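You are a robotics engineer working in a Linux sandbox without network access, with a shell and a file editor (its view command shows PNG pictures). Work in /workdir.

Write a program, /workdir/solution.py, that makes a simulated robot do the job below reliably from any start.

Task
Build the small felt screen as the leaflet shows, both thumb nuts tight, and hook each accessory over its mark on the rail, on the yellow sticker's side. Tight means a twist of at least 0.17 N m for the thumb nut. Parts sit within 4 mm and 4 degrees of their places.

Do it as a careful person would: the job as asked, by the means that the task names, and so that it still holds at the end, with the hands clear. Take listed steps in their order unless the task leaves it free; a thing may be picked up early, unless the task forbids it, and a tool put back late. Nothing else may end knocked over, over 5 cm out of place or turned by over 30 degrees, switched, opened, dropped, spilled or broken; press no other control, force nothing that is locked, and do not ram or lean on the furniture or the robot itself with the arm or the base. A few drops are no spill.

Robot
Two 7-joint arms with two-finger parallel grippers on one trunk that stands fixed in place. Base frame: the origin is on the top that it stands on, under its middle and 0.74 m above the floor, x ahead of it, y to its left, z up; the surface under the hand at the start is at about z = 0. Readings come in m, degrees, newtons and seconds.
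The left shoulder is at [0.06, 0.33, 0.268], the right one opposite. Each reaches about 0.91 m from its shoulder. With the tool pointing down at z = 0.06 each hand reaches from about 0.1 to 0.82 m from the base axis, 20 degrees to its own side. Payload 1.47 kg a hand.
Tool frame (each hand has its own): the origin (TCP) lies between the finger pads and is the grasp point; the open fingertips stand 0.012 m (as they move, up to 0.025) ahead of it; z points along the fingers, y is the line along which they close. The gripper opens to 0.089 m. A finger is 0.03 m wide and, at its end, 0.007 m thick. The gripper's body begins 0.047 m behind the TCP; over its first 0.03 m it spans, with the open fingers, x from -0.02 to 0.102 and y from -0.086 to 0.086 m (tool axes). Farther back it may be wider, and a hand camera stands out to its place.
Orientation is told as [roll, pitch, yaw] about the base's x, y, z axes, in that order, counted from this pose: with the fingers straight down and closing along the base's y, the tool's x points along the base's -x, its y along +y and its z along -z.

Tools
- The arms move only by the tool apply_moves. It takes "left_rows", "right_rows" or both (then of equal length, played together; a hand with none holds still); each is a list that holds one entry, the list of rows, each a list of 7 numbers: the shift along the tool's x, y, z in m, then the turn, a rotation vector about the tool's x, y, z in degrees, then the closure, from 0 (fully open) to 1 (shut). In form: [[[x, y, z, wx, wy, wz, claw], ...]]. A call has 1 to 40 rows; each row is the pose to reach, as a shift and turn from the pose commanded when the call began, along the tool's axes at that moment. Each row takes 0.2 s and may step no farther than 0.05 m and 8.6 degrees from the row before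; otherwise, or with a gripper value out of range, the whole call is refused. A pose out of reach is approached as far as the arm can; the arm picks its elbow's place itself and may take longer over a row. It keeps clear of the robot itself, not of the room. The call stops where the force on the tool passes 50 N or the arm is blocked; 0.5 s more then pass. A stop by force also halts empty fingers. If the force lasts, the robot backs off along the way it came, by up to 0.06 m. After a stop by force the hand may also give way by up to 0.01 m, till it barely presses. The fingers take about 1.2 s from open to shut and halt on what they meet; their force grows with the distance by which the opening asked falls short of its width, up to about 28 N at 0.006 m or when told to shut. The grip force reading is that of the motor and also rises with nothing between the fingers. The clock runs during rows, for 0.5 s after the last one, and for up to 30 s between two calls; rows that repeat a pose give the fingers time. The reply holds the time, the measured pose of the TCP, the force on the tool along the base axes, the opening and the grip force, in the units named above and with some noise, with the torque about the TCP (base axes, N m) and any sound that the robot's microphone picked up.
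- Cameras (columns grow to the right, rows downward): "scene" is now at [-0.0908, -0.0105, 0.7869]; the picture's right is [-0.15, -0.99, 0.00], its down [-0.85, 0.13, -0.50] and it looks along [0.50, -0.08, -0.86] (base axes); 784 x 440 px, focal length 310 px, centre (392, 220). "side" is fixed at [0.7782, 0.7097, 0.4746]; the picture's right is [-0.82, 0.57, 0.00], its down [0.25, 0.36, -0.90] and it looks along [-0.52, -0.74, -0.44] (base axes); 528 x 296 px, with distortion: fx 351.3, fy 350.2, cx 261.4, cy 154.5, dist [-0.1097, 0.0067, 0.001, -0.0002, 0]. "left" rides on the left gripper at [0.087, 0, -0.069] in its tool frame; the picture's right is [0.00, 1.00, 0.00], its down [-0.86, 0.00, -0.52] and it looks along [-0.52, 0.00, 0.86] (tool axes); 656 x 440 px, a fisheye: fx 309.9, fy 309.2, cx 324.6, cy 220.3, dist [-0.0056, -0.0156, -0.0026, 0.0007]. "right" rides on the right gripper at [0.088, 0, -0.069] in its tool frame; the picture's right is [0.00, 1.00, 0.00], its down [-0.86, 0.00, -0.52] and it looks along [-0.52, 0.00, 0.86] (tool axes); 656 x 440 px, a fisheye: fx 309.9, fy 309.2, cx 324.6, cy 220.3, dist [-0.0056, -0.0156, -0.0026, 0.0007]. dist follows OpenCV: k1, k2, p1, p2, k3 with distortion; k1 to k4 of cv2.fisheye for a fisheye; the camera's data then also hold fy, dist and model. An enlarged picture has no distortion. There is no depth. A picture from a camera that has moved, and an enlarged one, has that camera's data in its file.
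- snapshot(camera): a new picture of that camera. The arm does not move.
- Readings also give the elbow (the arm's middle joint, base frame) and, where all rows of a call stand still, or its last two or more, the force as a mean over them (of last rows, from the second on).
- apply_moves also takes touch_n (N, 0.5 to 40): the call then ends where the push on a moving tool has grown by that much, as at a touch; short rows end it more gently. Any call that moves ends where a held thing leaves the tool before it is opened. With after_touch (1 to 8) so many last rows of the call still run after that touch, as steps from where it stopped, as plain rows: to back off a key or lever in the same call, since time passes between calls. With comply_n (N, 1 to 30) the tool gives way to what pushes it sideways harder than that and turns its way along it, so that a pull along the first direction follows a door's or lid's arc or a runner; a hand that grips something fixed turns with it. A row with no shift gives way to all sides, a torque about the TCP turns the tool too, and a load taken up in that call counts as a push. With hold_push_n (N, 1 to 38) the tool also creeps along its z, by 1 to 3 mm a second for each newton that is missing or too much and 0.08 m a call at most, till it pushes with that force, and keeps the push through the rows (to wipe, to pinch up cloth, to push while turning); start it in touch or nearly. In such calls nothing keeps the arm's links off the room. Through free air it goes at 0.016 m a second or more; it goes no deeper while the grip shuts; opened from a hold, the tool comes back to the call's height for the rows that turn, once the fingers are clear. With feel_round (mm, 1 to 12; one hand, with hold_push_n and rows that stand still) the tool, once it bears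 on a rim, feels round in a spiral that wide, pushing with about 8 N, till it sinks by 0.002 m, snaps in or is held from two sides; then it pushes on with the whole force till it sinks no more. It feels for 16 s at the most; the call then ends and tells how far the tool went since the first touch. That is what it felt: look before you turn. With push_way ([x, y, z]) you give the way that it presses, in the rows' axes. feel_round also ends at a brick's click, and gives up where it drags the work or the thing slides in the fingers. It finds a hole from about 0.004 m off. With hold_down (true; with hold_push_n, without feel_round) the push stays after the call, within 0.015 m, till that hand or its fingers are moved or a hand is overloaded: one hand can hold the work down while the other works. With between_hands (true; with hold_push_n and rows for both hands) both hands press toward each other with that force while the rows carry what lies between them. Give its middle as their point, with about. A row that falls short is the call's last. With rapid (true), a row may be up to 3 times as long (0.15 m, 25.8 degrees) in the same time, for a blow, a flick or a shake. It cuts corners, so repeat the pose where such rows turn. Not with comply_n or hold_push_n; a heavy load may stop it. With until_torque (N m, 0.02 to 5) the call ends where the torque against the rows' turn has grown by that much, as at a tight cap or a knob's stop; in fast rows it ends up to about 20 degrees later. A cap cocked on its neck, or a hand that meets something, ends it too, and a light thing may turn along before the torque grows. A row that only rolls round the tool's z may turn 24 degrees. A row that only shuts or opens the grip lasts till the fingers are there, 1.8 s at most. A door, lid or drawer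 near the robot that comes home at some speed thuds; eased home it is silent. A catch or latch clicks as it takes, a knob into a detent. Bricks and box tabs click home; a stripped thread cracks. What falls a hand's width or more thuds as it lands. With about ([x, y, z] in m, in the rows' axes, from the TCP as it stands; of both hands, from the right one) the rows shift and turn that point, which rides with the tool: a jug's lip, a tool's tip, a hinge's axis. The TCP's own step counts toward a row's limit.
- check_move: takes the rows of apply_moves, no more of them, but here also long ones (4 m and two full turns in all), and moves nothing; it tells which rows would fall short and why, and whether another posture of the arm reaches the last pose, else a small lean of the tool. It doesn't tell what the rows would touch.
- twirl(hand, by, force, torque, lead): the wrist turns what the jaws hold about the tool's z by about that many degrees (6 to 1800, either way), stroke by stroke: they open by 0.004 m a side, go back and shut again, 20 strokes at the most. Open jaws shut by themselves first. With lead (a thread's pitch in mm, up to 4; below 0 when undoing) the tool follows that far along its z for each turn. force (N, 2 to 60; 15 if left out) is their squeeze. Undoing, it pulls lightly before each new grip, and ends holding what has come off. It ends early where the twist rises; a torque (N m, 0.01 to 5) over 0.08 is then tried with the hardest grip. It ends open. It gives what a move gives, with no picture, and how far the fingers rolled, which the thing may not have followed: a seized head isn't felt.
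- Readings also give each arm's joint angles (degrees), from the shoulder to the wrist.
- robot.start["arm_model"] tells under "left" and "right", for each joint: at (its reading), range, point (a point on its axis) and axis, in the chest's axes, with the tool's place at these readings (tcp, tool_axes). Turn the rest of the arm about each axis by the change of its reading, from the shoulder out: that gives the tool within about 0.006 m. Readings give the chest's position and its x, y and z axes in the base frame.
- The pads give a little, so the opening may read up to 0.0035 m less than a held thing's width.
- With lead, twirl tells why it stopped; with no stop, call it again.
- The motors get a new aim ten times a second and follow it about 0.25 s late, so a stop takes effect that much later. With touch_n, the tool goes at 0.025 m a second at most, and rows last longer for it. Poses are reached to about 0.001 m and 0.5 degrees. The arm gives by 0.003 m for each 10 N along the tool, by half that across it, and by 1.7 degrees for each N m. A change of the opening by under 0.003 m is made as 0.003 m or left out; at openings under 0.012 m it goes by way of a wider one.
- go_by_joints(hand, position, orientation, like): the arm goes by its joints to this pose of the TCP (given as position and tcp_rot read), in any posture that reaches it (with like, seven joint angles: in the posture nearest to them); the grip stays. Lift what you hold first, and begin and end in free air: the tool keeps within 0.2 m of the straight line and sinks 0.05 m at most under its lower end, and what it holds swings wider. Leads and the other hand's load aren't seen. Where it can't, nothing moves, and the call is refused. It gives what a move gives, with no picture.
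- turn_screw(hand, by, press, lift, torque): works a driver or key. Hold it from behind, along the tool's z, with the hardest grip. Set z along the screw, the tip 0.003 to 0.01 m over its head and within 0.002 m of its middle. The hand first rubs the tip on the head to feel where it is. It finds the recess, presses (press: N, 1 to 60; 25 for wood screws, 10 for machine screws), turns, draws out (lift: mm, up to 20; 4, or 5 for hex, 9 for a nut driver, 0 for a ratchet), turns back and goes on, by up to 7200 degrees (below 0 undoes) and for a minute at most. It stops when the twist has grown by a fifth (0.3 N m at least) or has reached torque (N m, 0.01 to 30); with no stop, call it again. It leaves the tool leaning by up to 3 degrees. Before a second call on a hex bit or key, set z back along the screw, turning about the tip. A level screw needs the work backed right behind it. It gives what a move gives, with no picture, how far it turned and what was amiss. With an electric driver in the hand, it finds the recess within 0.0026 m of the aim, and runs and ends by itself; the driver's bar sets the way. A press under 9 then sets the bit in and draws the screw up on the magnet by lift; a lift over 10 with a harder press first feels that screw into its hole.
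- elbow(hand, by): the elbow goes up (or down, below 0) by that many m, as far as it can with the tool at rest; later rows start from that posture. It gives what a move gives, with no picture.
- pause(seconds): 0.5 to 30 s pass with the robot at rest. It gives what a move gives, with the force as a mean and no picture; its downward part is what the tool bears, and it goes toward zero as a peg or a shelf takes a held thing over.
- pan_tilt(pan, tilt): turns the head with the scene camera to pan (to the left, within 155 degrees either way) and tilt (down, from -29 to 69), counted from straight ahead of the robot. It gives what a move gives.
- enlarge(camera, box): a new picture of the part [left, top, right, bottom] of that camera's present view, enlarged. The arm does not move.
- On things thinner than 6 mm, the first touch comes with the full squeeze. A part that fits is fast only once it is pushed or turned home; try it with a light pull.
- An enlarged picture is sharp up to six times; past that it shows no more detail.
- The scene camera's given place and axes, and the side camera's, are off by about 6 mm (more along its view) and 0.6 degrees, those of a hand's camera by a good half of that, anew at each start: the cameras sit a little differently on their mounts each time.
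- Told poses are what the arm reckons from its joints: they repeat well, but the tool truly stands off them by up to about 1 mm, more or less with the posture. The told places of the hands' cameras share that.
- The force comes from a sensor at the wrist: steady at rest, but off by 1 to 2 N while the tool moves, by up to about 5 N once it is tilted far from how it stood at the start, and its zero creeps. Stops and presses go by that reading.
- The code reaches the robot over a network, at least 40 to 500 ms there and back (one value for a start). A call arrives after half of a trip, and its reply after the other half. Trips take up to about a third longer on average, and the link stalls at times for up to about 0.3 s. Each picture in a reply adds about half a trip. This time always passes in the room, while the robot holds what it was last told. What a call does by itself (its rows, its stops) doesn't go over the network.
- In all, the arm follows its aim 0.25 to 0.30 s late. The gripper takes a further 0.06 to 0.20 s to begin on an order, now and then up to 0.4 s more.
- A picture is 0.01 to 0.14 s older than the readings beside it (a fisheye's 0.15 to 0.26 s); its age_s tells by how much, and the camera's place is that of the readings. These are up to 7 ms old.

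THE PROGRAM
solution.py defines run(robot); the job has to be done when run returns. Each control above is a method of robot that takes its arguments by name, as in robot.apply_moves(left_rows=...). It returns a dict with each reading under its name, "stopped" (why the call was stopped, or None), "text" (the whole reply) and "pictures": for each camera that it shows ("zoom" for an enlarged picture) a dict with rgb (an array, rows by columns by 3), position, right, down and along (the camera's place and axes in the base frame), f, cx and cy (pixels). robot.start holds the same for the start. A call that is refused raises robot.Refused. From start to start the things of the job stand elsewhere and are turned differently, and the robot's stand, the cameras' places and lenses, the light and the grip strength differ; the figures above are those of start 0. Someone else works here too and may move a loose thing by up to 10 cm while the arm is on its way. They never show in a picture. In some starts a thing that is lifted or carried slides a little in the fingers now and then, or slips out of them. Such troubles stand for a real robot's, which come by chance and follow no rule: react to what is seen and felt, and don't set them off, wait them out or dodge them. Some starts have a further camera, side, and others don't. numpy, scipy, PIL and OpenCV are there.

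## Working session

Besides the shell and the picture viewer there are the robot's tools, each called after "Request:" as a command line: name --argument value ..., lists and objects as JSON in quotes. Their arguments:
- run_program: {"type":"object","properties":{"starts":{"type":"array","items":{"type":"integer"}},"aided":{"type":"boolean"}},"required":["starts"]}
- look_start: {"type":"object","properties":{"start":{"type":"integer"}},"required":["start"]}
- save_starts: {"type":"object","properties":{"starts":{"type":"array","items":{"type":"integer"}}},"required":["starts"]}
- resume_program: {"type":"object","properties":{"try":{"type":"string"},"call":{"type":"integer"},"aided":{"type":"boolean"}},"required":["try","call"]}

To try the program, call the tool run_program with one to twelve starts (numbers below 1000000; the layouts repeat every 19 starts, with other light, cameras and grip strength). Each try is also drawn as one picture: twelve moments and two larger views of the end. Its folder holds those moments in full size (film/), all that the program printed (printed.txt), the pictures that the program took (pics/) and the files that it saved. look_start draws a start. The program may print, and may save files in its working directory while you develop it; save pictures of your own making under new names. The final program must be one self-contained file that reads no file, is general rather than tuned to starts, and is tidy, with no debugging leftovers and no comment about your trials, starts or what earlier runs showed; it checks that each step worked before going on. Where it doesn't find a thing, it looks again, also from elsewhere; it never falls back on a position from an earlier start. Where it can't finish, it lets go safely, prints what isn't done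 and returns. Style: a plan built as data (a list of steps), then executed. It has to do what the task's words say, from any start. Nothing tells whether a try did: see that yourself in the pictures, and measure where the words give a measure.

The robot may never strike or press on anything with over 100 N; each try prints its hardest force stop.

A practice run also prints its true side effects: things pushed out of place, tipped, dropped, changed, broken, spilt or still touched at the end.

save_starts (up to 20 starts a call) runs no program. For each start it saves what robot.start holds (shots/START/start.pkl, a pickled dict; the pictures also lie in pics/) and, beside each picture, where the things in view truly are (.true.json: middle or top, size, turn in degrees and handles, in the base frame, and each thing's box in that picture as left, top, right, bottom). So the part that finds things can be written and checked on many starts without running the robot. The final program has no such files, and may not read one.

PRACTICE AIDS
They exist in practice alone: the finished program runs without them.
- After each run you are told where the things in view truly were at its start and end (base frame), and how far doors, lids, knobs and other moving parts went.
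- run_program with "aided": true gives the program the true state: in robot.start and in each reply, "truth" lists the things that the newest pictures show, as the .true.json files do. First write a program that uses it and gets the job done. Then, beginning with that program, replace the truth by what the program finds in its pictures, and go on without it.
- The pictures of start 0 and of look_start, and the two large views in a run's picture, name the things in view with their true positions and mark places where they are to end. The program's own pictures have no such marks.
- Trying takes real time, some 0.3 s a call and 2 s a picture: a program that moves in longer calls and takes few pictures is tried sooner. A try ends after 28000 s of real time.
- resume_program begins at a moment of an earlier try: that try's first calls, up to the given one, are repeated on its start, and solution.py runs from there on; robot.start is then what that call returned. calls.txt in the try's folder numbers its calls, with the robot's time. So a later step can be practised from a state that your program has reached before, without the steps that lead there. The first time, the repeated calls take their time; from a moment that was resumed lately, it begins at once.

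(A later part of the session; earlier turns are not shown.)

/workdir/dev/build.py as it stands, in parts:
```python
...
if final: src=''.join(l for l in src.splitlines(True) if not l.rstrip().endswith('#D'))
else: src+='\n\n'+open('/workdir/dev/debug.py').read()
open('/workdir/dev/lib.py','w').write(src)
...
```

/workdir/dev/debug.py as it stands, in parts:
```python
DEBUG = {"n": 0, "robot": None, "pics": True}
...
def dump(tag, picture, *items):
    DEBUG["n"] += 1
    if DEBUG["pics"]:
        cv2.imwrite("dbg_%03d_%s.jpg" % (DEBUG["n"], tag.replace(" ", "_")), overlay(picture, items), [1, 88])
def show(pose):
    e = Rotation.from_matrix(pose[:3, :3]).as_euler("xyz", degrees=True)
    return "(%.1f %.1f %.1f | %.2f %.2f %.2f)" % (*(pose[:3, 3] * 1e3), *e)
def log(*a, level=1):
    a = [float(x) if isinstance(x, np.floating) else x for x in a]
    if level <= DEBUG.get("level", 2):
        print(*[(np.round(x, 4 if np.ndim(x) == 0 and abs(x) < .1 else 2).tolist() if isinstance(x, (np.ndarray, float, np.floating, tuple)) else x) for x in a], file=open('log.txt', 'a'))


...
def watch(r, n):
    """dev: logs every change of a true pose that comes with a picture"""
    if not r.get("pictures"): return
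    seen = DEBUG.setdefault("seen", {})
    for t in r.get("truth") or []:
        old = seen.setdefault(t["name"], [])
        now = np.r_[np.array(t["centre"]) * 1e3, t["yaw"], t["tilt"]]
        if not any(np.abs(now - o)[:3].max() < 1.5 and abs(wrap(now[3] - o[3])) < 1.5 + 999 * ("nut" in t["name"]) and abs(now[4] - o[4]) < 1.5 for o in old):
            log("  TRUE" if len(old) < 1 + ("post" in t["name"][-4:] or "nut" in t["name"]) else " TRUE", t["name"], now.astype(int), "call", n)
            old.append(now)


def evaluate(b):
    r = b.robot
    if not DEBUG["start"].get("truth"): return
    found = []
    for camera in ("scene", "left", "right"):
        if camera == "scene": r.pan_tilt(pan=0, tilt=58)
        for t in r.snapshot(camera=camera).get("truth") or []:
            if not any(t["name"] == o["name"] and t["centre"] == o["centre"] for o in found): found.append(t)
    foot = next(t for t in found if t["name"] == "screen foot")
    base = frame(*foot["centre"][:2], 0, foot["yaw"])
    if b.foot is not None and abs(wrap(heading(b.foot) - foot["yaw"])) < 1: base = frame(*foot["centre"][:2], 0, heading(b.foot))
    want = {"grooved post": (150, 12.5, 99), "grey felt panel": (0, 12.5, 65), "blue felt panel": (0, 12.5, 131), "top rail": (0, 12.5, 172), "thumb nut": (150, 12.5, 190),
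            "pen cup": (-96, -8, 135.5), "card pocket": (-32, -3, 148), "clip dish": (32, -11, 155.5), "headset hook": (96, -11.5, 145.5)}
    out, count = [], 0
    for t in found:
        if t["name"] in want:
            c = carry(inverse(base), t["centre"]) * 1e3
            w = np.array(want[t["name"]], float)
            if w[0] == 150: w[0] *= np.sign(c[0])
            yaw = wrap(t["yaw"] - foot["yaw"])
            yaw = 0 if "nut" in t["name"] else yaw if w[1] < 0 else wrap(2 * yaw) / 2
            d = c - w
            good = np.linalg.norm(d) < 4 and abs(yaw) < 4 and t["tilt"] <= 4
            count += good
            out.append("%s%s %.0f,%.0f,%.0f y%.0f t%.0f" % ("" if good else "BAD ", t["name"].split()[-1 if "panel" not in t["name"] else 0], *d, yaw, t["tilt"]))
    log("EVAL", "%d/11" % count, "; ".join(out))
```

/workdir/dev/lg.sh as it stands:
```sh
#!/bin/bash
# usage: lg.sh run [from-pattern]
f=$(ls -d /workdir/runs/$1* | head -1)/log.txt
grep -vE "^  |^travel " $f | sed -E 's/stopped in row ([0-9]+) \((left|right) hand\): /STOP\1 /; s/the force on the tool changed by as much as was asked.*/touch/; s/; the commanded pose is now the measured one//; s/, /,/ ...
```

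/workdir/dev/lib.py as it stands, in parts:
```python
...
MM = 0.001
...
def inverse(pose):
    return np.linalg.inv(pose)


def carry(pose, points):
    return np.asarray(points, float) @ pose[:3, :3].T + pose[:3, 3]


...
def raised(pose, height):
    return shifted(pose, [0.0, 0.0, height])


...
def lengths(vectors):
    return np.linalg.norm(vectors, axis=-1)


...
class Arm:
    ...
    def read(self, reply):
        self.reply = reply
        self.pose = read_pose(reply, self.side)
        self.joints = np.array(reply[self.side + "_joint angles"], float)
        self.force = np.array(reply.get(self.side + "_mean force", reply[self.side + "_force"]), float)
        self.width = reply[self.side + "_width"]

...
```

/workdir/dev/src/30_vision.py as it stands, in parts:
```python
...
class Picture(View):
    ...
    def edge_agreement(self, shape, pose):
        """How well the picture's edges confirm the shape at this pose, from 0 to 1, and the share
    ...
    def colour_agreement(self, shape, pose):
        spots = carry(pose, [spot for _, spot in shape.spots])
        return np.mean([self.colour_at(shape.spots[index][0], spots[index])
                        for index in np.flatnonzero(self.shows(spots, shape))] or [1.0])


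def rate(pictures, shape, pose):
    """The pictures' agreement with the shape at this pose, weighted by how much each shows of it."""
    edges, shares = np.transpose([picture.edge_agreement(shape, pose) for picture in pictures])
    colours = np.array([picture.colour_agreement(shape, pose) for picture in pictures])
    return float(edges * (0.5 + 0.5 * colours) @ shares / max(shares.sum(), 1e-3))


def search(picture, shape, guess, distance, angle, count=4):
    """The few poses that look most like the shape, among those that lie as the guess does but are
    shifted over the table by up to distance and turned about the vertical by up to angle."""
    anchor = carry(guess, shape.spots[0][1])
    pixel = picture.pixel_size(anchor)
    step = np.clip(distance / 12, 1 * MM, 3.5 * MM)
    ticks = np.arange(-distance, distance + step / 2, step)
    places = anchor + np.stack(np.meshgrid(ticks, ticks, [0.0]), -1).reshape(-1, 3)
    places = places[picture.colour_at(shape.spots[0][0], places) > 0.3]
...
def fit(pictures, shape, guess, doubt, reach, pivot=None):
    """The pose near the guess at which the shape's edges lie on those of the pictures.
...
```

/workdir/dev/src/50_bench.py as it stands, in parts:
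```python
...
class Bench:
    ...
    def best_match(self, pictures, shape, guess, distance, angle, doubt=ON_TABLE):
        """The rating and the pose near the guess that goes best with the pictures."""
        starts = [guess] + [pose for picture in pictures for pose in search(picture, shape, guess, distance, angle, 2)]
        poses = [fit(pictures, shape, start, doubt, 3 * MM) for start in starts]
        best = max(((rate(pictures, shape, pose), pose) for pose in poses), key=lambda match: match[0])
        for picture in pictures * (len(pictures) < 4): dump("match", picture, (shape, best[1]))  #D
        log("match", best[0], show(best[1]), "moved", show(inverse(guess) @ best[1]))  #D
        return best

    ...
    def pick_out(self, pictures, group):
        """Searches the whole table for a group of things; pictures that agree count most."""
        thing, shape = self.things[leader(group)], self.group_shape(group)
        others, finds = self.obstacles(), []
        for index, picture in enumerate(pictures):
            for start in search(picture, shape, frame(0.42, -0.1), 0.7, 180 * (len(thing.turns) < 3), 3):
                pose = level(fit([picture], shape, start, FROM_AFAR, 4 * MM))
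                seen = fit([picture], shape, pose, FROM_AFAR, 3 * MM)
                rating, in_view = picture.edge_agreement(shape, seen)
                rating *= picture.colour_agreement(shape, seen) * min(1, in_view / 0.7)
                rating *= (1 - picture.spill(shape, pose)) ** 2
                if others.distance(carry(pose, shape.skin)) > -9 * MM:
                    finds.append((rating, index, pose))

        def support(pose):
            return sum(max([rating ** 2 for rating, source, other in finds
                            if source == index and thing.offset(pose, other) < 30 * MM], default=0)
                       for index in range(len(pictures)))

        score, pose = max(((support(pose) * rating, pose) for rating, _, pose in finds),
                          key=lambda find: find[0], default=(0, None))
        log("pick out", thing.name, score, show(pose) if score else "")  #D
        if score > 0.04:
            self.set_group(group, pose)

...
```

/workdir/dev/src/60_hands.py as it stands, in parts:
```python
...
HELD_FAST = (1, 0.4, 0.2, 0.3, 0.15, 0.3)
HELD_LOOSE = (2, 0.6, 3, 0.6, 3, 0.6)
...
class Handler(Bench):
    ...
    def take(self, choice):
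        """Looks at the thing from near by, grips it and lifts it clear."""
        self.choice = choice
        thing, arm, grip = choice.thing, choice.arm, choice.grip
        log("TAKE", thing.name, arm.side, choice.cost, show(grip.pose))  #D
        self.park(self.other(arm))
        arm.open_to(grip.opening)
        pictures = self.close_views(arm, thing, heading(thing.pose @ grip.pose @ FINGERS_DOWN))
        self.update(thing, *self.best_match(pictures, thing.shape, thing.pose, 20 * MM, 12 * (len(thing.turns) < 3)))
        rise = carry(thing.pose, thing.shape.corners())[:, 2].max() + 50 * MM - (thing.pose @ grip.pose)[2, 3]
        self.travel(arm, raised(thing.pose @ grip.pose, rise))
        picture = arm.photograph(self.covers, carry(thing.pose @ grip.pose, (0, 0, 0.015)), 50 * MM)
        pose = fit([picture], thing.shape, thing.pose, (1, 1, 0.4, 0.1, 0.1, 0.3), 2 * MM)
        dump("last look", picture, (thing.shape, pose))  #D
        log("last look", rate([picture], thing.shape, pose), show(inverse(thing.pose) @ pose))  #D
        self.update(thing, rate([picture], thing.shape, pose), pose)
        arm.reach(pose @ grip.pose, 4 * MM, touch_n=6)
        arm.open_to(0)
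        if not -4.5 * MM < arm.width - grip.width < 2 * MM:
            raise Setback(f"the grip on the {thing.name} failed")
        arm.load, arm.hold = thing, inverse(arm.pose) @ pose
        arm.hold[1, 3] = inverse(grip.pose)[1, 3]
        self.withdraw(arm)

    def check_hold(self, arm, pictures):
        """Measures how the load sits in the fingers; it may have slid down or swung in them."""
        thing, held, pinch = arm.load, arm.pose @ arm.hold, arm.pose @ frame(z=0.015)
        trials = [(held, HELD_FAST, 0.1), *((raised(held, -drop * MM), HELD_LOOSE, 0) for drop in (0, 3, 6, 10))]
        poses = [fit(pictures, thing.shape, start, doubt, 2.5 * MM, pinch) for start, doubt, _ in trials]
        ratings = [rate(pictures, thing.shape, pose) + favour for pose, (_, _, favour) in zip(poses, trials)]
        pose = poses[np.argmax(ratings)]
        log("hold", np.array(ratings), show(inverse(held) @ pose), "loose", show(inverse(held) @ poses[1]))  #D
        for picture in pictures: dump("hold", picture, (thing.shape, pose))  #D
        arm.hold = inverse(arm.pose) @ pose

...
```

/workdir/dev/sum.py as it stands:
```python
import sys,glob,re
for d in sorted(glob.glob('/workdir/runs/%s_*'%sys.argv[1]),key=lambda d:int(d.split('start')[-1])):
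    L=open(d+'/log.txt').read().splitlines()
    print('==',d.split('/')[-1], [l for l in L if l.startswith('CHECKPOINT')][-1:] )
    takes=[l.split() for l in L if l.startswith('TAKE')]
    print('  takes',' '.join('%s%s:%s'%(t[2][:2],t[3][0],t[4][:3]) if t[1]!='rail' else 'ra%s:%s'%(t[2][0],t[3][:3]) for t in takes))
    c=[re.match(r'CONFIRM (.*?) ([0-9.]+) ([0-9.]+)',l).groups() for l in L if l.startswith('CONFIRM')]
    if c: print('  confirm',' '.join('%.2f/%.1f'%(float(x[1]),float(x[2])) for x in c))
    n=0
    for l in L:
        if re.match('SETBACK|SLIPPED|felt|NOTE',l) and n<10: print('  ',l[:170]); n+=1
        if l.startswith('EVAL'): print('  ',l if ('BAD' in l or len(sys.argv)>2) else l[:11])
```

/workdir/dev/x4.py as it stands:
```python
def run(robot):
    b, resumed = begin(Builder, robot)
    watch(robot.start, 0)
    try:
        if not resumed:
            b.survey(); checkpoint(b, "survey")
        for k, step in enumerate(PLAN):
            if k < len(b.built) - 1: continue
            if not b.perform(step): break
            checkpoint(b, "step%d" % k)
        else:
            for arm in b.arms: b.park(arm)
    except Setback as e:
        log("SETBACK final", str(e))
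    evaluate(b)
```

```bash
cd /workdir && ls runs/021_start0 | grep hold | tr '\n' ' '; python3 - <<'E'
import cv2,numpy as np,glob
fs=sorted(glob.glob('runs/021_start0/dbg_*hold.jpg'))[8:12]
ims=[cv2.imread(f) for f in fs]
ims=[cv2.resize(i,(int(500*i.shape[1]/i.shape[0]),500)) for i in ims]
a=np.hstack(ims[:2]); b=np.hstack(ims[2:])
w=max(a.shape[1],b.shape[1]); cv2.imwrite('dev/t.png',np.vstack([np.pad(x,((0,0),(0,w-x.shape[1]),(0,0))) for x in (a,b)]))
E
```

```text
dbg_013_hold.jpg dbg_014_hold.jpg dbg_017_hold.jpg dbg_018_hold.jpg dbg_025_hold.jpg dbg_026_hold.jpg dbg_029_hold.jpg dbg_030_hold.jpg dbg_038_hold.jpg dbg_039_hold.jpg dbg_040_hold.jpg dbg_043_hold.jpg dbg_044_hold.jpg dbg_045_hold.jpg dbg_046_hold.jpg dbg_049_hold.jpg dbg_050_hold.jpg dbg_054_hold.jpg dbg_055_hold.jpg dbg_056_hold.jpg dbg_059_hold.jpg dbg_060_hold.jpg dbg_061_hold.jpg dbg_062_hold.jpg dbg_065_hold.jpg dbg_066_hold.jpg dbg_067_hold.jpg dbg_068_hold.jpg dbg_069_hold.jpg dbg_072_hold.jpg dbg_073_hold.jpg 
```

View /workdir/dev/t.png

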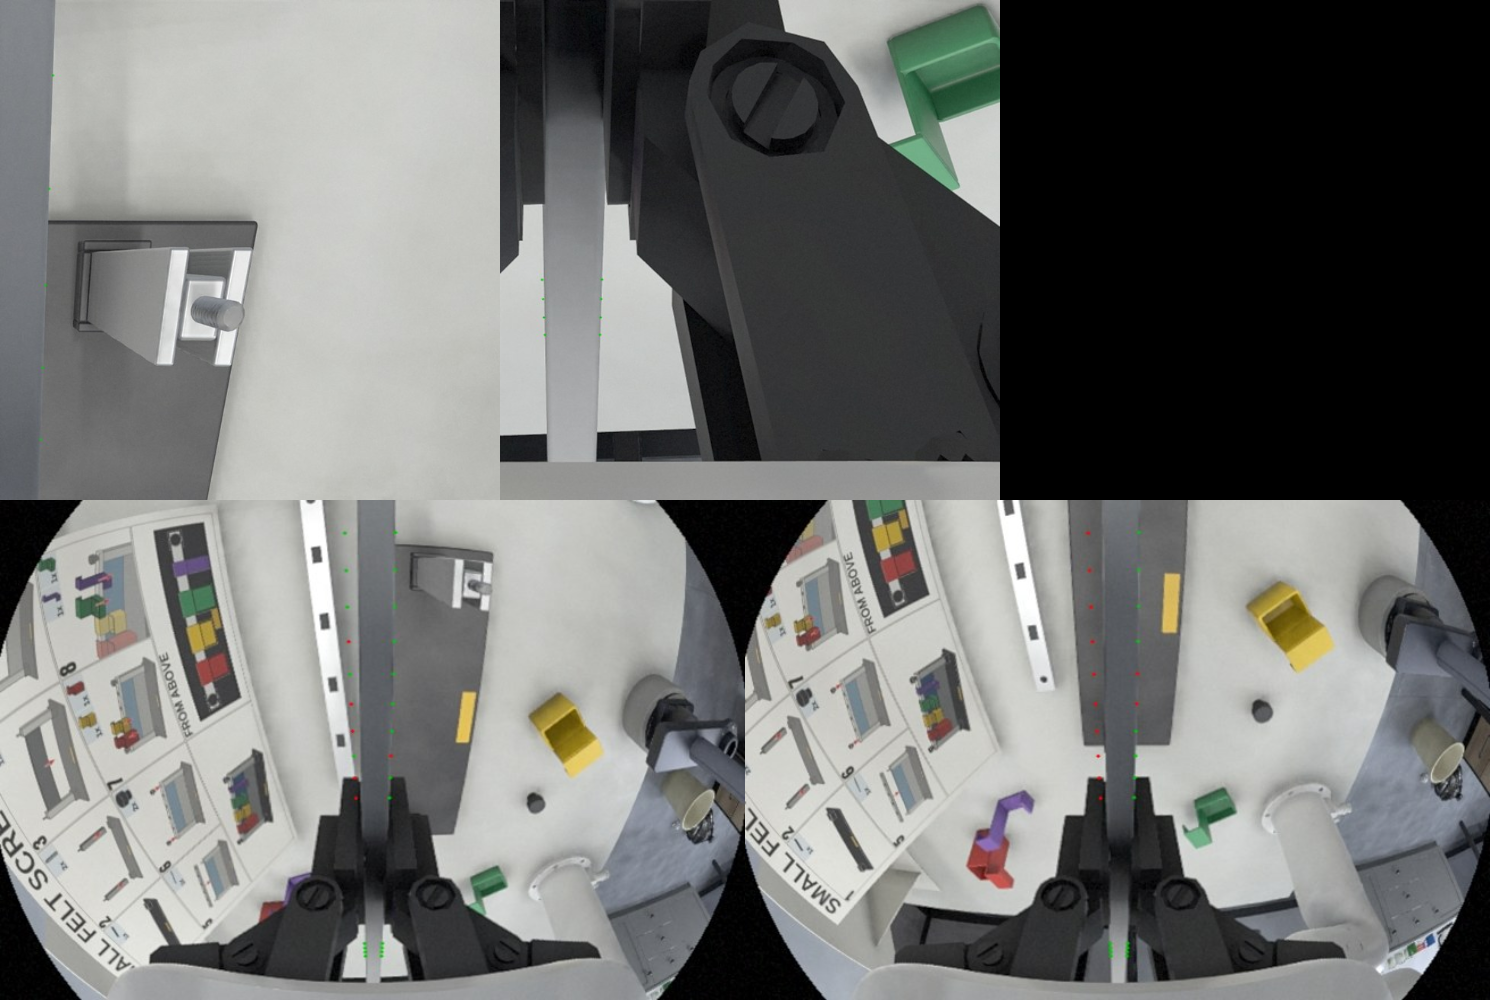

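```bash
cd /workdir && dev/lg.sh 021_start1 "TAKE rail" 200 | grep -vE "^ TRUE|^match|^last|^CHECK|^site|^screen" | sed 's/stopped:\? //' | head -70
```

```text
TAKE rail right 0.5 (0.0 0.0 27.2 | 180.00 0.00 180.00)
hold [1.06,0.96,0.96,0.66,0.32] (-0.2 -0.6 0.1 | 0.03 -0.04 -0.19) loose (-0.2 -0.6 0.1 | 0.08 -0.12 -0.20)
hold [1.04,0.94,0.94,0.94,0.27] (-0.0 -0.0 -0.0 | 0.02 0.02 -0.01) loose (-0.0 -0.0 0.0 | 0.07 0.07 -0.01)
peck [0,0] at [0.48,0.58,-3.72] 0.06 [-0.17,-0.11,0.03]
peck [0,0] at [0.12,0.51,-3.79] 0.25 [-0.2,-0.12,0.03]
home (0.7 -0.8 1.1 | 0.05 -0.04 -0.31) [-0.9,1.0,-2.2] True
CONFIRM rail 0.97 2.23 (-0.7 1.1 1.3 | 0.52 -0.21 0.03)
TAKE second nut right 0.91 (0.0 0.0 31.1 | 180.00 0.00 -0.00)
hold [0.85,0.8,0.75,0.3,0.42] (-0.3 0.8 -0.1 | -0.07 0.02 -0.00) loose (-0.4 0.7 -0.6 | -0.39 -3.00 0.01)
hold [0.85,0.81,0.76,0.38,0.45] (-0.1 0.0 -0.1 | -0.12 0.02 -0.00) loose (-0.0 -0.0 -0.5 | -0.34 -3.20 0.00)
home (-0.7 0.4 8.9 | 0.11 0.24 0.06) [-1.1,1.0,0.4] True
hold [0.79,0.81,0.68,0.37,0.42] (-0.2 0.0 -0.6 | -0.05 -2.82 -0.01) loose (-0.2 0.0 -0.6 | -0.05 -2.82 -0.01)
felt [-0.0012,-0.0017,-0.0029]
home (0.8 -0.2 4.9 | -0.04 -2.47 0.25) [-0.6,1.6,0.2] True
twirl 990.0 None (1.3 -0.6 34.2 | -0.10 0.40 89.56) 0.036
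twirl 1880.0 None (0.4 0.1 32.0 | -0.40 0.10 99.46) 0.036
twirl 2173.0 the twist at the wrist rose to the torque asked for (0.2 -1.0 31.6 | -0.40 -0.20 -151.74) 0.036
CONFIRM second nut 0.97 0.2 (0.1 0.2 -0.0 | 0.40 0.11 0.00)
TAKE first nut right 0.91 (0.0 0.0 31.1 | 180.00 0.00 -30.00)
hold [0.93,0.83,0.82,0.38,0.47] (0.3 0.6 -0.1 | -0.03 0.04 -0.00) loose (-0.0 0.8 -0.3 | 0.14 0.46 0.00)
hold [0.86,0.76,0.75,0.35,0.46] (0.1 0.1 -0.0 | 0.06 -0.02 -0.00) loose (-0.1 0.2 -0.2 | 0.34 0.20 0.00)
home (-0.3 0.2 5.7 | -0.16 -0.10 -0.00) [-1.0,0.6,-0.2] True
twirl 1210.0 None (-0.3 1.1 33.3 | 0.70 -0.20 -161.40) 0.036
twirl 2140.0 None (-0.7 0.2 31.2 | 0.00 0.00 168.50) 0.036
twirl 2176.0 the twist at the wrist rose to the torque asked for (0.5 -0.2 31.1 | 0.20 0.00 6.10) 0.036
CONFIRM first nut 0.88 0.22 (0.1 0.1 -0.2 | -0.59 -0.13 0.00)
TAKE card pocket right 1.33 (0.0 0.0 79.0 | 180.00 0.00 -0.00)
hold [0.72,0.64,0.6,0.61,0.44] (0.2 0.3 -0.0 | -0.20 0.01 0.10) loose (1.4 0.3 -1.2 | -0.13 -1.40 0.13)
hold [0.71,0.68,0.68,0.68,0.31] (0.0 -0.0 0.0 | -0.12 -0.00 -0.12) loose (1.7 0.1 -1.0 | 0.07 -1.73 -0.01)
against [-1.13,0.67,-0.97]
home (-0.0 1.0 -0.8 | -0.04 -0.08 -0.30) [-0.9,0.4,0.2] True
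CONFIRM card pocket 0.68 0.93 (0.8 0.3 0.3 | 1.87 0.38 -0.28)
TAKE pen cup right 1.33 (0.0 0.0 104.0 | 180.00 0.00 -0.00)
hold [0.68,0.6,0.59,0.46,0.45] (0.2 -0.1 -0.0 | -0.21 0.01 0.01) loose (2.4 -0.0 -1.8 | -0.17 -2.00 0.05)
hold [0.72,0.61,0.64,0.59,0.39] (0.0 -0.1 0.0 | -0.06 -0.01 -0.00) loose (1.1 0.1 -0.5 | 0.06 -0.81 0.13)
against [-1.14,0.41,-0.97]
home (-0.5 -0.1 -0.7 | -0.35 0.32 -0.05) [-1.2,0.5,0.2] True
CONFIRM pen cup 0.73 0.67 (0.2 0.6 0.3 | 2.41 0.26 -0.05)
TAKE headset hook right 1.33 (0.0 0.0 84.0 | 180.00 0.00 180.00)
hold [0.76,0.7,0.7,0.54,0.44] (-0.3 -0.7 -0.1 | -0.13 0.07 -0.08) loose (0.1 -0.8 -1.1 | -0.12 0.49 0.01)
hold [0.82,0.73,0.72,0.51,0.41] (0.0 -0.1 -0.0 | 0.09 0.05 -0.03) loose (-0.1 -0.2 -0.3 | 0.04 0.35 -0.00)
against [-2.64,-0.46,-0.53]
home (-0.7 0.4 -0.6 | -0.22 0.14 -0.03) [-1.7,0.1,0.3] True
CONFIRM headset hook 0.74 1.47 (-0.7 1.3 0.1 | 2.38 0.25 -0.29)
TAKE clip dish right 3.69 (-5.2 0.0 68.6 | 180.00 28.00 180.00)
hold [0.78,0.7,0.64,0.59,0.33] (0.0 -0.5 0.1 | 0.05 0.04 -0.06) loose (-0.6 -0.4 -0.3 | 0.32 0.87 -0.13)
hold [0.92,0.85,0.71,0.58,0.36] (-0.2 -0.0 -0.1 | 0.13 0.06 -0.10) loose (-0.6 0.1 -0.2 | 0.31 0.54 -0.19)
against [-2.36,0.66,-0.33]
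home (0.4 1.2 -0.7 | 0.06 -0.32 0.11) [-2.1,0.4,0.5] True
CONFIRM clip dish 0.69 0.76 (-0.7 -0.3 0.3 | -1.21 -0.20 -0.62)
EVAL 8/11 post 1,0,0 y0 t0; post -0,1,0 y0 t0; grey -0,0,0 y0 t1; blue -0,1,0 y0 t1; rail -0,2,0 y0 t0; BAD cup 2,4,-0 y0 t3; BAD pocket 2,4,0 y0 t3; dish -2,3,-0 y0 t3; BAD hook -1,4,-0 y0 t3; nut -0
```

```bash
cd /workdir && python3 - <<'E'
p='dev/src/30_vision.py'; s=open(p).read()
old=s[s.index("def rate(pictures"):s.index("def search(")]
new='''def rate(pictures, shape, pose):
    """The pictures' agreement with the shape's edges, weighted by how much each shows of them."""
    ratings, shares = np.transpose([picture.edge_agreement(shape, pose) for picture in pictures])
    return float(ratings @ shares / max(shares.sum(), 1e-3))


'''
s=s.replace(old,new); open(p,'w').write(s)
p='dev/src/50_bench.py'; s=open(p).read()
old=s[s.index("        best = max(((rate(pictures, shape, pose), pose)"):s.index("        for picture in pictures * (len(pictures) < 4)")]
new='''        colours = [np.mean([picture.colour_agreement(shape, pose) for picture in pictures]) for pose in poses]
        best = max(((rate(pictures, shape, pose) * (0.5 + 0.5 * colour), pose) for pose, colour in zip(poses, colours)),
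                   key=lambda match: match[0])
'''
s=s.replace(old,new); open(p,'w').write(s)
p='dev/src/60_hands.py'; s=open(p).read()
old=s[s.index("        trials = [(held, HELD_FAST"):s.index("        for picture in pictures: dump(\"hold\"")]
new='''        corners = thing.shape.corners()

        def sag(pose):
            return np.abs(carry(pose - held, corners)[:, 2]).max()

        poses = [fit(pictures, thing.shape, raised(held, -drop * MM), HELD_LOOSE, 2.5 * MM, pinch) for drop in (0, 4, 8)]
        pose = loose = max(poses, key=lambda pose: rate(pictures, thing.shape, pose) - 8 * sag(pose))
        if sag(pose) < 3.2 * MM:
            pose = fit(pictures, thing.shape, held, HELD_FAST, 2.5 * MM, pinch)
        else: log("NOTE slide", thing.name, show(inverse(held) @ pose), off_truth(thing, pose))  #D
        log("hold", np.array([rate(pictures, thing.shape, p) for p in (pose, *poses)]), show(inverse(held) @ pose), "sag", sag(loose) * 1e3, off_truth(thing, pose))  #D
'''
s=s.replace(old,new).replace("pose = loose = max(","pose = max(").replace("        if sag(pose) < 3.2 * MM:","        loose = pose  #D\n        if sag(pose) < 3.2 * MM:")
s=s.replace('''log("last look", rate([picture], thing.shape, pose), show(inverse(thing.pose) @ pose))''','''log("last look", rate([picture], thing.shape, pose), show(inverse(thing.pose) @ pose), off_truth(thing, pose))''')
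open(p,'w').write(s)
p='dev/debug.py'; s=open(p).read()
s=s.replace('''    seen = DEBUG.setdefault("seen", {})
''','''    seen = DEBUG.setdefault("seen", {})
    DEBUG["last"] = r.get("truth") or []
''').replace('''    for t in r.get("truth") or []:
        old = seen''','''    for t in r.get("truth") or []:
        if t["name"] == "leaflet" and DEBUG["n"]: continue
        old = seen''')
s=s.replace('''"pen cup": (-96, -8, 135.5), "card pocket": (-32, -3, 148), "clip dish": (32, -11, 155.5), "headset hook": (96, -11.5, 145.5)}''','''"pen cup": (-96, -8, 135.5), "card pocket": (-32, -3, 148), "clip dish": (32, -11, 155.5), "headset hook": (96, -11.5, 145.5)}''')
s+='''

def off_truth(thing, pose):
    """dev: truth minus estimate of the thing's middle, in its own axes"""
    corners = thing.shape.corners()
    middle = carry(pose, (corners.min(0) + corners.max(0)) / 2)
    word = thing.name.split()[0 if "panel" in thing.name else -1]
    near = sorted((t for t in DEBUG.get("last", []) if word in t["name"] and "holder" not in t["name"]), key=lambda t: lengths(t["centre"] - middle))
    if not near: return ""
    d = (near[0]["centre"] - middle) @ pose[:3, :3] * 1e3
    return "%strue-est %.1f %.1f %.1f tilt %d/%.1f" % ("OFF " * int(np.abs(d).max() > 2.5), *d, near[0]["tilt"], np.degrees(np.arccos(min(1, pose[2, 2]))))
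'''
open(p,'w').write(s)
s=open('dev/sum.py').read().replace("if re.match('SETBACK|SLIPPED|felt|NOTE',l) and n<10: print('  ',l[:170]); n+=1","if (re.match('SETBACK|SLIPPED|felt|NOTE',l) or 'OFF true' in l) and n<8: print('  ',re.sub(r' at \\S+ mm along the foot',':',l)[:150]); n+=1")
s=s.replace("print('  ',l if ('BAD' in l or len(sys.argv)>2) else l[:11])","print('  ',l if len(sys.argv)>2 else l[:11]+(' '.join(x for x in l[11:].split(';') if 'BAD' in x) if int(l[5:].split('/')[0])>6 else ''))")
open('dev/sum.py','w').write(s)
E
python3 dev/build.py dev/x4.py
```

```text
1793 lines
```

Request:
run_program --starts '[0,2,3,4]' --aided true

```text
start 0: the program ran to its end; ended at 661 s after 383 calls; force stops 0; side effects: screen blue is still touched; picture: runs/022_start0/film.png
truly, at the start (base frame, m): screen foot middle [0.315, -0.002, 0.016], turned -94.0 degrees; grooved post middle [0.405, -0.431, 0.101], turned -70.0 degrees; grooved post middle [0.47, -0.407, 0.101], turned -70.0 degrees; grey felt panel middle [0.376, -0.324, 0.045], turned 0.0 degrees; blue felt panel middle [0.376, -0.276, 0.045], turned 0.0 degrees; top rail middle [0.411, -0.08, 0.007], turned -89.0 degrees; pen cup middle [0.554, 0.354, 0.047], turned 100.0 degrees; card pocket middle [0.16, 0.014, 0.034], turned 38.0 degrees; clip dish middle [0.216, 0.302, 0.027], turned -62.0 degrees; headset hook middle [0.507, 0.272, 0.037], turned -69.0 degrees; thumb nut middle [0.167, 0.129, 0.011], turned 93.0 degrees; thumb nut middle [0.331, 0.391, 0.011], turned 13.0 degrees; leaflet middle [0.592, -0.033, 0.133], turned -88.0 degrees; panel holder middle [0.376, -0.3, 0.014], turned -90.0 degrees; post holder middle [0.437, -0.419, 0.014], turned -70.0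 degrees
truly, at the end (base frame, m): screen foot middle [0.315, -0.002, 0.016], turned -94.0 degrees; grooved post middle [0.339, 0.146, 0.099], turned 86.0 degrees; grooved post middle [0.316, -0.153, 0.099], turned -94.0 degrees; grey felt panel middle [0.327, -0.003, 0.065], turned 86.0 degrees; blue felt panel middle [0.47, -0.064, 0.073], turned 90.0 degrees; top rail middle [0.411, -0.08, 0.007], turned -89.0 degrees; pen cup middle [0.554, 0.354, 0.047], turned 100.0 degrees; card pocket middle [0.16, 0.014, 0.034], turned 38.0 degrees; clip dish middle [0.216, 0.302, 0.027], turned -62.0 degrees; headset hook middle [0.507, 0.272, 0.037], turned -69.0 degrees; thumb nut middle [0.167, 0.129, 0.011], turned 93.0 degrees; thumb nut middle [0.331, 0.391, 0.011], turned 13.0 degrees; leaflet middle [0.592, -0.033, 0.133], turned -88.0 degrees; panel holder middle [0.376, -0.3, 0.014], turned -90.0 degrees; post holder middle [0.437, -0.419, 0.014], turned -70.0 degrees
blue panel at +0 mm along the foot: the blue panel sticks
blue panel at +0 mm along the foot: the blue panel sticks
blue panel at +0 mm along the foot: the right hand fell short (stopped in row 6 (right hand): the force on the tool changed by as much as was asked; the commanded pose now lies on the row's line, as far along as the tool got)
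blue panel at +0 mm along the foot: the blue panel sticks
blue panel at +0 mm along the foot: the right hand fell short (stopped in row 3 (right hand): the force on the tool changed by as much as was asked; the commanded pose now lies on the row's line, as far along as the tool got)
blue panel at +0 mm along the foot: the blue panel sticks
blue panel at +0 mm along the foot: the right hand fell short (stopped in row 3 (right hand): the force on the tool changed by as much as was asked; the commanded pose now lies on the row's line, as far along as the tool got)

start 2: the program ran to its end; ended at 1656 s after 772 calls; force stops 0; side effects: none; picture: runs/022_start2/film.png
truly, at the start (base frame, m): screen foot middle [0.403, -0.203, 0.016], turned -45.0 degrees; grooved post middle [0.605, -0.539, 0.101], turned -63.0 degrees; grooved post middle [0.667, -0.507, 0.101], turned -63.0 degrees; grey felt panel middle [0.694, -0.354, 0.045], turned 41.0 degrees; blue felt panel middle [0.662, -0.318, 0.045], turned 41.0 degrees; top rail middle [0.35, -0.395, 0.007], turned -17.0 degrees; pen cup middle [0.288, 0.092, 0.047], turned 113.0 degrees; card pocket middle [0.17, -0.289, 0.034], turned 41.0 degrees; clip dish middle [0.116, 0.04, 0.027], turned 55.0 degrees; headset hook middle [0.167, 0.185, 0.037], turned 128.0 degrees; thumb nut middle [0.507, -0.09, 0.011], turned -130.0 degrees; thumb nut middle [0.157, -0.068, 0.011], turned -84.0 degrees; panel holder middle [0.678, -0.336, 0.014], turned -49.0 degrees; post holder middle [0.636, -0.523, 0.014], turned -63.0 degrees; leaflet middle [0.631, 0.011, 0.133], turned -47.0 degrees
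truly, at the end (base frame, m): screen foot middle [0.403, -0.203, 0.016], turned -45.0 degrees; grooved post middle [0.307, -0.088, 0.099], turned -46.0 degrees; grooved post middle [0.517, -0.301, 0.099], turned -46.0 degrees; grey felt panel middle [0.412, -0.194, 0.065], turned -45.0 degrees; blue felt panel middle [0.412, -0.194, 0.131], turned -45.0 degrees; top rail middle [0.412, -0.193, 0.172], turned -45.0 degrees; pen cup middle [0.334, -0.141, 0.135], turned -45.0 degrees; card pocket middle [0.381, -0.183, 0.148], turned -45.0 degrees; clip dish middle [0.419, -0.233, 0.155], turned -45.0 degrees; headset hook middle [0.463, -0.276, 0.145], turned -45.0 degrees; thumb nut middle [0.307, -0.087, 0.19], turned -170.0 degrees; thumb nut middle [0.518, -0.3, 0.19], turned -150.0 degrees
blue panel at +0 mm along the foot: the blue panel sticks
blue panel at +0 mm along the foot: the blue panel sticks
blue panel at +0 mm along the foot: there is no free way for the left hand
blue panel at +0 mm along the foot: there is no free way for the left hand
blue panel at +0 mm along the foot: there is no free way for the left hand
blue panel at +0 mm along the foot: there is no free way for the left hand

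start 3: the program ran to its end; ended at 1163 s after 470 calls; force stops 0; side effects: none; picture: runs/022_start3/film.png
truly, at the start (base frame, m): screen foot middle [0.28, -0.033, 0.016], turned -94.0 degrees; grooved post middle [0.359, -0.45, 0.101], turned -59.0 degrees; grooved post middle [0.419, -0.415, 0.101], turned -59.0 degrees; grey felt panel middle [0.305, -0.294, 0.045], turned -1.0 degrees; blue felt panel middle [0.306, -0.246, 0.045], turned -1.0 degrees; top rail middle [0.433, -0.036, 0.007], turned -91.0 degrees; pen cup middle [0.4, 0.192, 0.047], turned -36.0 degrees; card pocket middle [0.532, 0.366, 0.034], turned -173.0 degrees; clip dish middle [0.4, 0.388, 0.027], turned 157.0 degrees; headset hook middle [0.505, 0.02, 0.037], turned 11.0 degrees; thumb nut middle [0.145, 0.288, 0.011], turned 39.0 degrees; thumb nut middle [0.136, 0.096, 0.011], turned -179.0 degrees; panel holder middle [0.305, -0.27, 0.014], turned -91.0 degrees; post holder middle [0.389, -0.433, 0.014], turned -59.0 degrees; leaflet middle [0.644, -0.006, 0.133], turned -88.0 degrees
truly, at the end (base frame, m): screen foot middle [0.28, -0.033, 0.016], turned -94.0 degrees; grooved post middle [0.281, -0.184, 0.099], turned 86.0 degrees; grooved post middle [0.303, 0.116, 0.099], turned 85.0 degrees; grey felt panel middle [0.292, -0.034, 0.065], turned -94.0 degrees; blue felt panel middle [0.292, -0.033, 0.131], turned -94.0 degrees; top rail middle [0.292, -0.033, 0.172], turned 86.0 degrees; pen cup middle [0.4, 0.192, 0.047], turned -36.0 degrees; card pocket middle [0.532, 0.366, 0.034], turned -173.0 degrees; clip dish middle [0.4, 0.388, 0.027], turned 157.0 degrees; headset hook middle [0.505, 0.02, 0.037], turned 11.0 degrees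; thumb nut middle [0.145, 0.288, 0.011], turned 39.0 degrees; thumb nut middle [0.303, 0.116, 0.19], turned 66.0 degrees
grey panel at +0 mm along the foot: there is no free way for the left hand
grey panel at +0 mm along the foot: there is no free way for the left hand
nut at +150 mm along the foot: the left arm cannot do that (it found no way there; nothing moved)
nut at +150 mm along the foot: the left arm cannot do that (it found no way there; nothing moved)
nut at +150 mm along the foot: the left arm cannot do that (it found no way there; nothing moved)
nut at +150 mm along the foot: there is no free way for the left hand
nut at +150 mm along the foot: the left arm cannot do that (it found no way there; nothing moved)
nut at +150 mm along the foot: there is no free way for the left hand
nut at +150 mm along the foot: the left arm cannot do that (it found no way there; nothing moved)

start 4: the program ran to its end; ended at 1706 s after 903 calls; force stops 0; side effects: none; picture: runs/022_start4/film.png
truly, at the start (base frame, m): screen foot middle [0.207, -0.043, 0.016], turned 119.0 degrees; grooved post middle [0.365, -0.422, 0.101], turned -103.0 degrees; grooved post middle [0.433, -0.438, 0.101], turned -103.0 degrees; grey felt panel middle [0.482, -0.326, 0.045], turned 16.0 degrees; blue felt panel middle [0.469, -0.28, 0.045], turned 16.0 degrees; top rail middle [0.389, 0.043, 0.007], turned -93.0 degrees; pen cup middle [0.307, 0.288, 0.047], turned 118.0 degrees; card pocket middle [0.131, 0.198, 0.034], turned -174.0 degrees; clip dish middle [0.426, 0.413, 0.027], turned -7.0 degrees; headset hook middle [0.468, 0.216, 0.037], turned -149.0 degrees; thumb nut middle [0.45, -0.054, 0.011], turned 105.0 degrees; thumb nut middle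 [0.501, 0.046, 0.011], turned 127.0 degrees; leaflet middle [0.648, 0.084, 0.133], turned -90.0 degrees; panel holder middle [0.476, -0.303, 0.014], turned -74.0 degrees; post holder middle [0.399, -0.43, 0.014], turned -103.0 degrees
truly, at the end (base frame, m): screen foot middle [0.207, -0.043, 0.016], turned 119.0 degrees; grooved post middle [0.123, 0.082, 0.099], turned -62.0 degrees; grooved post middle [0.27, -0.18, 0.099], turned 119.0 degrees; grey felt panel middle [0.196, -0.049, 0.065], turned 119.0 degrees; blue felt panel middle [0.196, -0.05, 0.131], turned 119.0 degrees; top rail middle [0.197, -0.05, 0.172], turned 120.0 degrees; pen cup middle [0.422, -0.105, 0.023], turned 26.0 degrees; card pocket middle [0.225, -0.07, 0.148], turned 120.0 degrees; clip dish middle [0.426, 0.413, 0.027], turned -7.0 degrees; headset hook middle [0.468, 0.216, 0.037], turned -149.0 degrees; thumb nut middle [0.27, -0.18, 0.19], turned 51.0 degrees; thumb nut middle [0.123, 0.082, 0.19], turned 135.0 degrees; panel holder middle [0.476, -0.304, 0.014], turned -74.0 degrees; leaflet middle [0.648, 0.084, 0.133], turned -90.0 degrees; post holder middle [0.399, -0.43, 0.014], turned -103.0 degrees
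grey panel at +0 mm along the foot: the grey panel sticks
pen cup at -96 mm along the foot: the pen cup slipped out of the fingers
pen cup at -96 mm along the foot: the pen cup is not where it was
pen cup at -96 mm along the foot: the pen cup is not where it was
pen cup at -96 mm along the foot: the pen cup is not where it was
pen cup at -96 mm along the foot: the pen cup is not where it was
pen cup at -96 mm along the foot: the pen cup is not where it was
pen cup at -96 mm along the foot: the pen cup is not where it was
```

```bash
cd /workdir; python3 dev/sum.py 022; dev/lg.sh 022_start0 "TAKE grey" 170 | grep -vE "^match|^CHECK|^site|^screen" | head -32
```

```text
== 022_start0 ['CHECKPOINT step2 call 215']
  takes por:3.5 por:0.0 par:0.0 par:0.0
  confirm 0.92/0.1 0.69/0.2 0.95/1.1
   felt [-0.0003, -0.0002, -0.0196]
   NOTE slide grey panel (4.9 0.3 -12.3 | 0.80 -4.90 -0.16) OFF true-est -1.7 1.0 12.9 tilt 0/5.1
   hold [0.87, 0.52, 0.85, 0.87] (4.9 0.3 -12.3 | 0.80 -4.90 -0.16) sag 24.75 OFF true-est -1.7 1.0 12.9 tilt 0/5.1
   NOTE slide grey panel (-3.1 0.6 -7.8 | 0.33 2.89 0.04) OFF true-est -0.8 0.4 21.4 tilt 7/5.0
   hold [0.79, 0.66, 0.65, 0.79] (-3.1 0.6 -7.8 | 0.33 2.89 0.04) sag 15.06 OFF true-est -0.8 0.4 21.4 tilt 7/5.0
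   NOTE slide blue panel (6.3 -0.1 -8.7 | 0.53 -6.86 -0.07) OFF true-est -1.7 0.4 9.7 tilt 0/6.9
   hold [0.84, 0.54, 0.84, 0.82] (6.3 -0.1 -8.7 | 0.53 -6.86 -0.07) sag 26.16 OFF true-est -1.7 0.4 9.7 tilt 0/6.9
   NOTE slide blue panel (2.4 0.1 0.7 | 0.27 -2.31 -0.06) OFF true-est -2.2 0.6 8.8 tilt 9/0.5
   EVAL 3/11 p
== 022_start2 ['CHECKPOINT step10 call 764']
  takes por:3.5 por:0.0 par:0.0 par:0.0 pal:0.0 pal:2.0 par:2.8 rar:0.6 nul:0.9 nur:1.4 por:6.4 cur:1.3 hor:3.3 dir:5.3
  confirm 0.88/0.3 0.83/0.3 0.99/0.8 1.00/1.0 0.95/1.2 0.98/0.3 0.97/0.3 0.80/1.1 0.83/1.5 0.76/1.6 0.67/1.4
   NOTE slide second post (-1.2 -0.5 -5.8 | -0.07 1.25 -0.05) true-est -1.9 0.4 1.6 tilt 1/1.3
   NOTE slide grey panel (-2.3 -0.3 -14.2 | 0.05 2.35 0.07) OFF true-est -0.5 0.2 14.6 tilt 0/2.4
   hold [0.83, 0.4, 0.61, 0.83] (-2.3 -0.3 -14.2 | 0.05 2.35 0.07) sag 20.12 OFF true-est -0.5 0.2 14.6 tilt 0/2.4
   NOTE slide grey panel (1.0 -0.1 -5.9 | -0.25 -0.98 -0.32) OFF true-est -0.9 0.1 20.5 tilt 4/2.8
   hold [0.87, 0.69, 0.87, 0.85] (1.0 -0.1 -5.9 | -0.25 -0.98 -0.32) sag 8.39 OFF true-est -0.9 0.1 20.5 tilt 4/2.8
   hold [0.44, 0.46, 0.47, 0.43] (-0.0 0.3 -0.0 | -0.07 -0.00 -0.15) sag 0.75 OFF true-est -1.2 -0.0 -4.1 tilt 0/0.1
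   hold [0.57, 0.69, 0.72, 0.69] (-0.0 0.1 -0.0 | -0.13 -0.00 -0.30) sag 0.11 OFF true-est -1.1 -0.1 -4.5 tilt 2/1.8
   NOTE slide blue panel (1.9 -0.4 2.8 | -0.48 -2.24 0.07) OFF true-est -1.8 -0.3 -6.3 tilt 0/2.2
   EVAL 10/11  BAD cup 3,2,-0 y0 t3
== 022_start3 ['CHECKPOINT step5 call 419']
  takes por:3.5 por:0.0 pal:0.4 par:0.0 par:4.2 ral:0.5 nur:1.4 nul:4.9 nul:7.1 nul:10. nul:12. nul:13. nul:16. nul:16.
  confirm 0.92/0.1 0.82/0.7 1.00/1.1 1.00/0.8 0.99/0.8 0.91/0.2
   SETBACK grey panel: there is no free way for the left hand
   SETBACK grey panel: there is no free way for the left hand
   NOTE slide grey panel (-0.8 0.2 -8.7 | -0.05 0.83 -0.31) OFF true-est 0.1 -0.5 9.7 tilt 0/0.8
   hold [0.23, 0.16, 0.16, 0.23] (-0.8 0.2 -8.7 | -0.05 0.83 -0.31) sag 10.77 OFF true-est 0.1 -0.5 9.7 tilt 0/0.8
   hold [0.5, 0.51, 0.5, 0.63] (0.0 0.2 -0.0 | -0.01 0.00 -0.27) sag 1.15 OFF true-est -0.0 -0.5 9.0 tilt 3/1.9
   NOTE slide blue panel (2.2 -0.4 -1.2 | 0.14 -2.67 -0.37) true-est -1.0 0.6 1.6 tilt 0/2.8
   NOTE slide rail (0.2 -0.0 -2.8 | 0.06 -0.37 0.18) true-est 0.1 0.3 -0.9 tilt 0/0.5
   SETBACK nut: the left arm cannot do that (it found no way there; nothing moved)
   EVAL 6/11 p
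== 022_start4 ['CHECKPOINT step7 call 465']
  takes por:3.5 por:1.0 par:0.0 par:0.0 rar:0.5 nul:0.9 nul:0.9 pol:5.9 cur:1.4 cur:1.4 cur:1.3 cur:1.3 cur:1.3 cur:1.3 cur:1.3
  confirm 0.72/0.1 0.78/0.4 1.00/1.2 0.80/1.2 1.00/1.2 0.96/0.8 0.91/1.2 0.79/0.3
   NOTE slide grey panel (-0.8 -0.5 -1.2 | 0.19 0.93 -0.61) OFF true-est 0.4 0.1 -3.3 tilt 0/0.9
   hold [0.4, 0.4, 0.27, 0.2] (-0.8 -0.5 -1.2 | 0.19 0.93 -0.61) sag 3.53 OFF true-est 0.4 0.1 -3.3 tilt 0/0.9
   hold [0.48, 0.5, 0.5, 0.49] (-0.0 -0.3 -0.0 | 0.07 0.00 0.02) sag 0.38 OFF true-est 0.1 0.8 -3.2 tilt 1/1.8
   hold [0.5, 0.55, 0.57, 0.58] (-0.0 -0.2 0.0 | 0.03 0.00 0.29) sag 0.42 OFF true-est 0.6 1.0 -3.1 tilt 1/0.7
   SETBACK grey panel: the grey panel sticks
   hold [0.49, 0.55, 0.53, 0.51] (-0.0 -0.1 -0.0 | 0.03 -0.00 0.15) sag 2.16 OFF true-est 0.2 1.5 -3.1 tilt 1/0.3
   NOTE slide grey panel (0.1 0.1 -3.9 | -0.01 0.05 -0.09) true-est 0.4 1.3 0.7 tilt 1/1.7
   felt [0.0003, -0.0012, -0.0031]
   EVAL 8/11 p BAD cup -65,-148,-112 y-93 t90  BAD dish 255,-406,-128 y-126 t0  BAD hook -1,-344,-108 y92 t0
TAKE grey panel right 0.0 (0.0 0.0 63.0 | 180.00 0.00 -0.00)
last look 0.95 (-0.0 0.0 0.1 | -0.00 -0.00 0.01) true-est -0.1 0.6 0.2 tilt 0/0.1
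 TRUE grey felt panel [383,72,243,85,0] call 181
NOTE slide grey panel (4.9 0.3 -12.3 | 0.80 -4.90 -0.16) OFF true-est -1.7 1.0 12.9 tilt 0/5.1
hold [0.87,0.52,0.85,0.87] (4.9 0.3 -12.3 | 0.80 -4.90 -0.16) sag 24.75 OFF true-est -1.7 1.0 12.9 tilt 0/5.1
 TRUE grey felt panel [327,-4,256,86,7] call 185
NOTE slide grey panel (-3.1 0.6 -7.8 | 0.33 2.89 0.04) OFF true-est -0.8 0.4 21.4 tilt 7/5.0
hold [0.79,0.66,0.65,0.79] (-3.1 0.6 -7.8 | 0.33 2.89 0.04) sag 15.06 OFF true-est -0.8 0.4 21.4 tilt 7/5.0
peck [0,0] at [-0.57,-0.43,-4.83] -0.05 [0.01,-0.03,-0.01]
peck [0,0] at [-0.2,0.14,-4.49] -0.05 [-0.01,-0.02,0.0]
home (1.1 0.6 -4.0 | 0.23 -0.16 -0.34) [0.2,-0.1,-0.6] False
 TRUE grey felt panel [327,-4,65,85,0] call 211
CONFIRM grey panel 0.95 1.06 (0.3 -0.1 0.0 | 0.26 -0.15 -0.34)
TAKE blue panel right 0.0 (0.0 0.0 63.0 | 180.00 0.00 -0.00)
last look 1.0 (-0.0 0.4 0.0 | -0.00 0.00 -0.04) true-est -0.3 0.3 0.6 tilt 0/0.0
 TRUE blue felt panel [384,72,243,86,0] call 241
NOTE slide blue panel (6.3 -0.1 -8.7 | 0.53 -6.86 -0.07) OFF true-est -1.7 0.4 9.7 tilt 0/6.9
hold [0.84,0.54,0.84,0.82] (6.3 -0.1 -8.7 | 0.53 -6.86 -0.07) sag 26.16 OFF true-est -1.7 0.4 9.7 tilt 0/6.9
 TRUE blue felt panel [327,-5,253,86,9] call 245
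NOTE slide blue panel (2.4 0.1 0.7 | 0.27 -2.31 -0.06) OFF true-est -2.2 0.6 8.8 tilt 9/0.5
hold [0.89,0.89,0.68,0.64] (2.4 0.1 0.7 | 0.27 -2.31 -0.06) sag 6.37 OFF true-est -2.2 0.6 8.8 tilt 9/0.5
peck [0,0] at [0.25,0.86,-3.48] 0.05 [0.01,-0.07,0.0]
peck [0,0] at [-0.08,0.48,-4.42] 0.2 [0.01,-0.05,0.0]
home (-1.8 -1.8 30.5 | -0.35 0.81 -0.08) [-0.5,0.5,0.9] True
SETBACK blue panel at +0 mm along the foot the blue panel sticks
 TRUE blue felt panel [371,-84,252,-94,11] call 269
NOTE slide blue panel (-0.2 0.8 4.7 | 0.77 0.62 0.08) OFF true-est -2.9 -0.5 4.7 tilt 11/1.0
hold [0.83,0.83,0.83,0.7] (-0.2 0.8 4.7 | 0.77 0.62 0.08) sag 6.27 OFF true-est -2.9 -0.5 4.7 tilt 11/1.0
 TRUE blue felt panel [327,0,249,-95,12] call 273
hold [0.8,0.8,0.79,0.69] (0.0 -0.2 -0.0 | -0.11 -0.01 -0.03) sag 3.09 OFF true-est -2.7 -0.1 4.7 tilt 12/1.6
peck [0,0] at [0.3,0.48,-2.91] -0.05 [-0.05,0.03,0.0]
peck [0,0] at [-0.05,-0.47,-4.41] -0.04 [-0.05,0.02,-0.01]
```

```bash
cd /workdir && cat > dev/h1.py <<'E'
import sys,json,pickle,glob; sys.path.insert(0,'/workdir/dev')
from lib import *
from PIL import Image
def load(f):
    d=json.load(open(f[:-4]+'.json')); d['rgb']=np.array(Image.open(f).convert('RGB')); return d
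E
grep -n "snapshot\|enlarge" runs/022_start0/calls.txt | sed -n 28,50p | cut -c1-110; ls runs/022_start0/pics/*.png | sed -n 32,50p | xargs -n1 basename | tr '\n' ' '; cat $(ls runs/022_start0/pics/*right.json | tail -1)
```

```text
146:146 265.8 s enlarge
147:147 266.0 s snapshot
154:154 282.0 s enlarge
159:159 288.5 s enlarge
165:165 294.5 s enlarge
168:168 298.8 s enlarge
181:181 320.5 s enlarge
182:182 320.7 s enlarge
183:183 321.0 s snapshot
185:185 324.9 s snapshot
211:211 374.4 s enlarge
215:215 380.4 s enlarge
219:219 386.1 s enlarge
225:225 392.4 s enlarge
228:228 396.4 s enlarge
241:241 417.3 s enlarge
242:242 417.6 s enlarge
243:243 417.8 s snapshot
245:245 421.7 s snapshot
269:269 465.7 s enlarge
270:270 466.0 s enlarge
271:271 466.2 s snapshot
273:273 470.1 s snapshot
172_zoom.png 173_right.png 181_zoom.png 187_zoom.png 193_zoom.png 196_zoom.png 211_zoom.png 212_zoom.png 213_right.png 215_right.png 244_zoom.png 248_zoom.png 252_zoom.png 258_zoom.png 262_zoom.png 276_zoom.png 277_zoom.png 278_right.png 280_right.png {"position": [0.4683, 0.0383, 0.1604], "right": [0.9998, 0.0101, 0.0191], "down": [-0.0044, -0.7706, 0.6374], "along": [0.0212, -0.6373, -0.7704], "f": 309.9, "cx": 324.6, "cy": 220.3, "fy": 309.2, "dist": [-0.0056, -0.0156, -0.0026, 0.0007], "model": "fisheye", "age_s": 0.235}
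```

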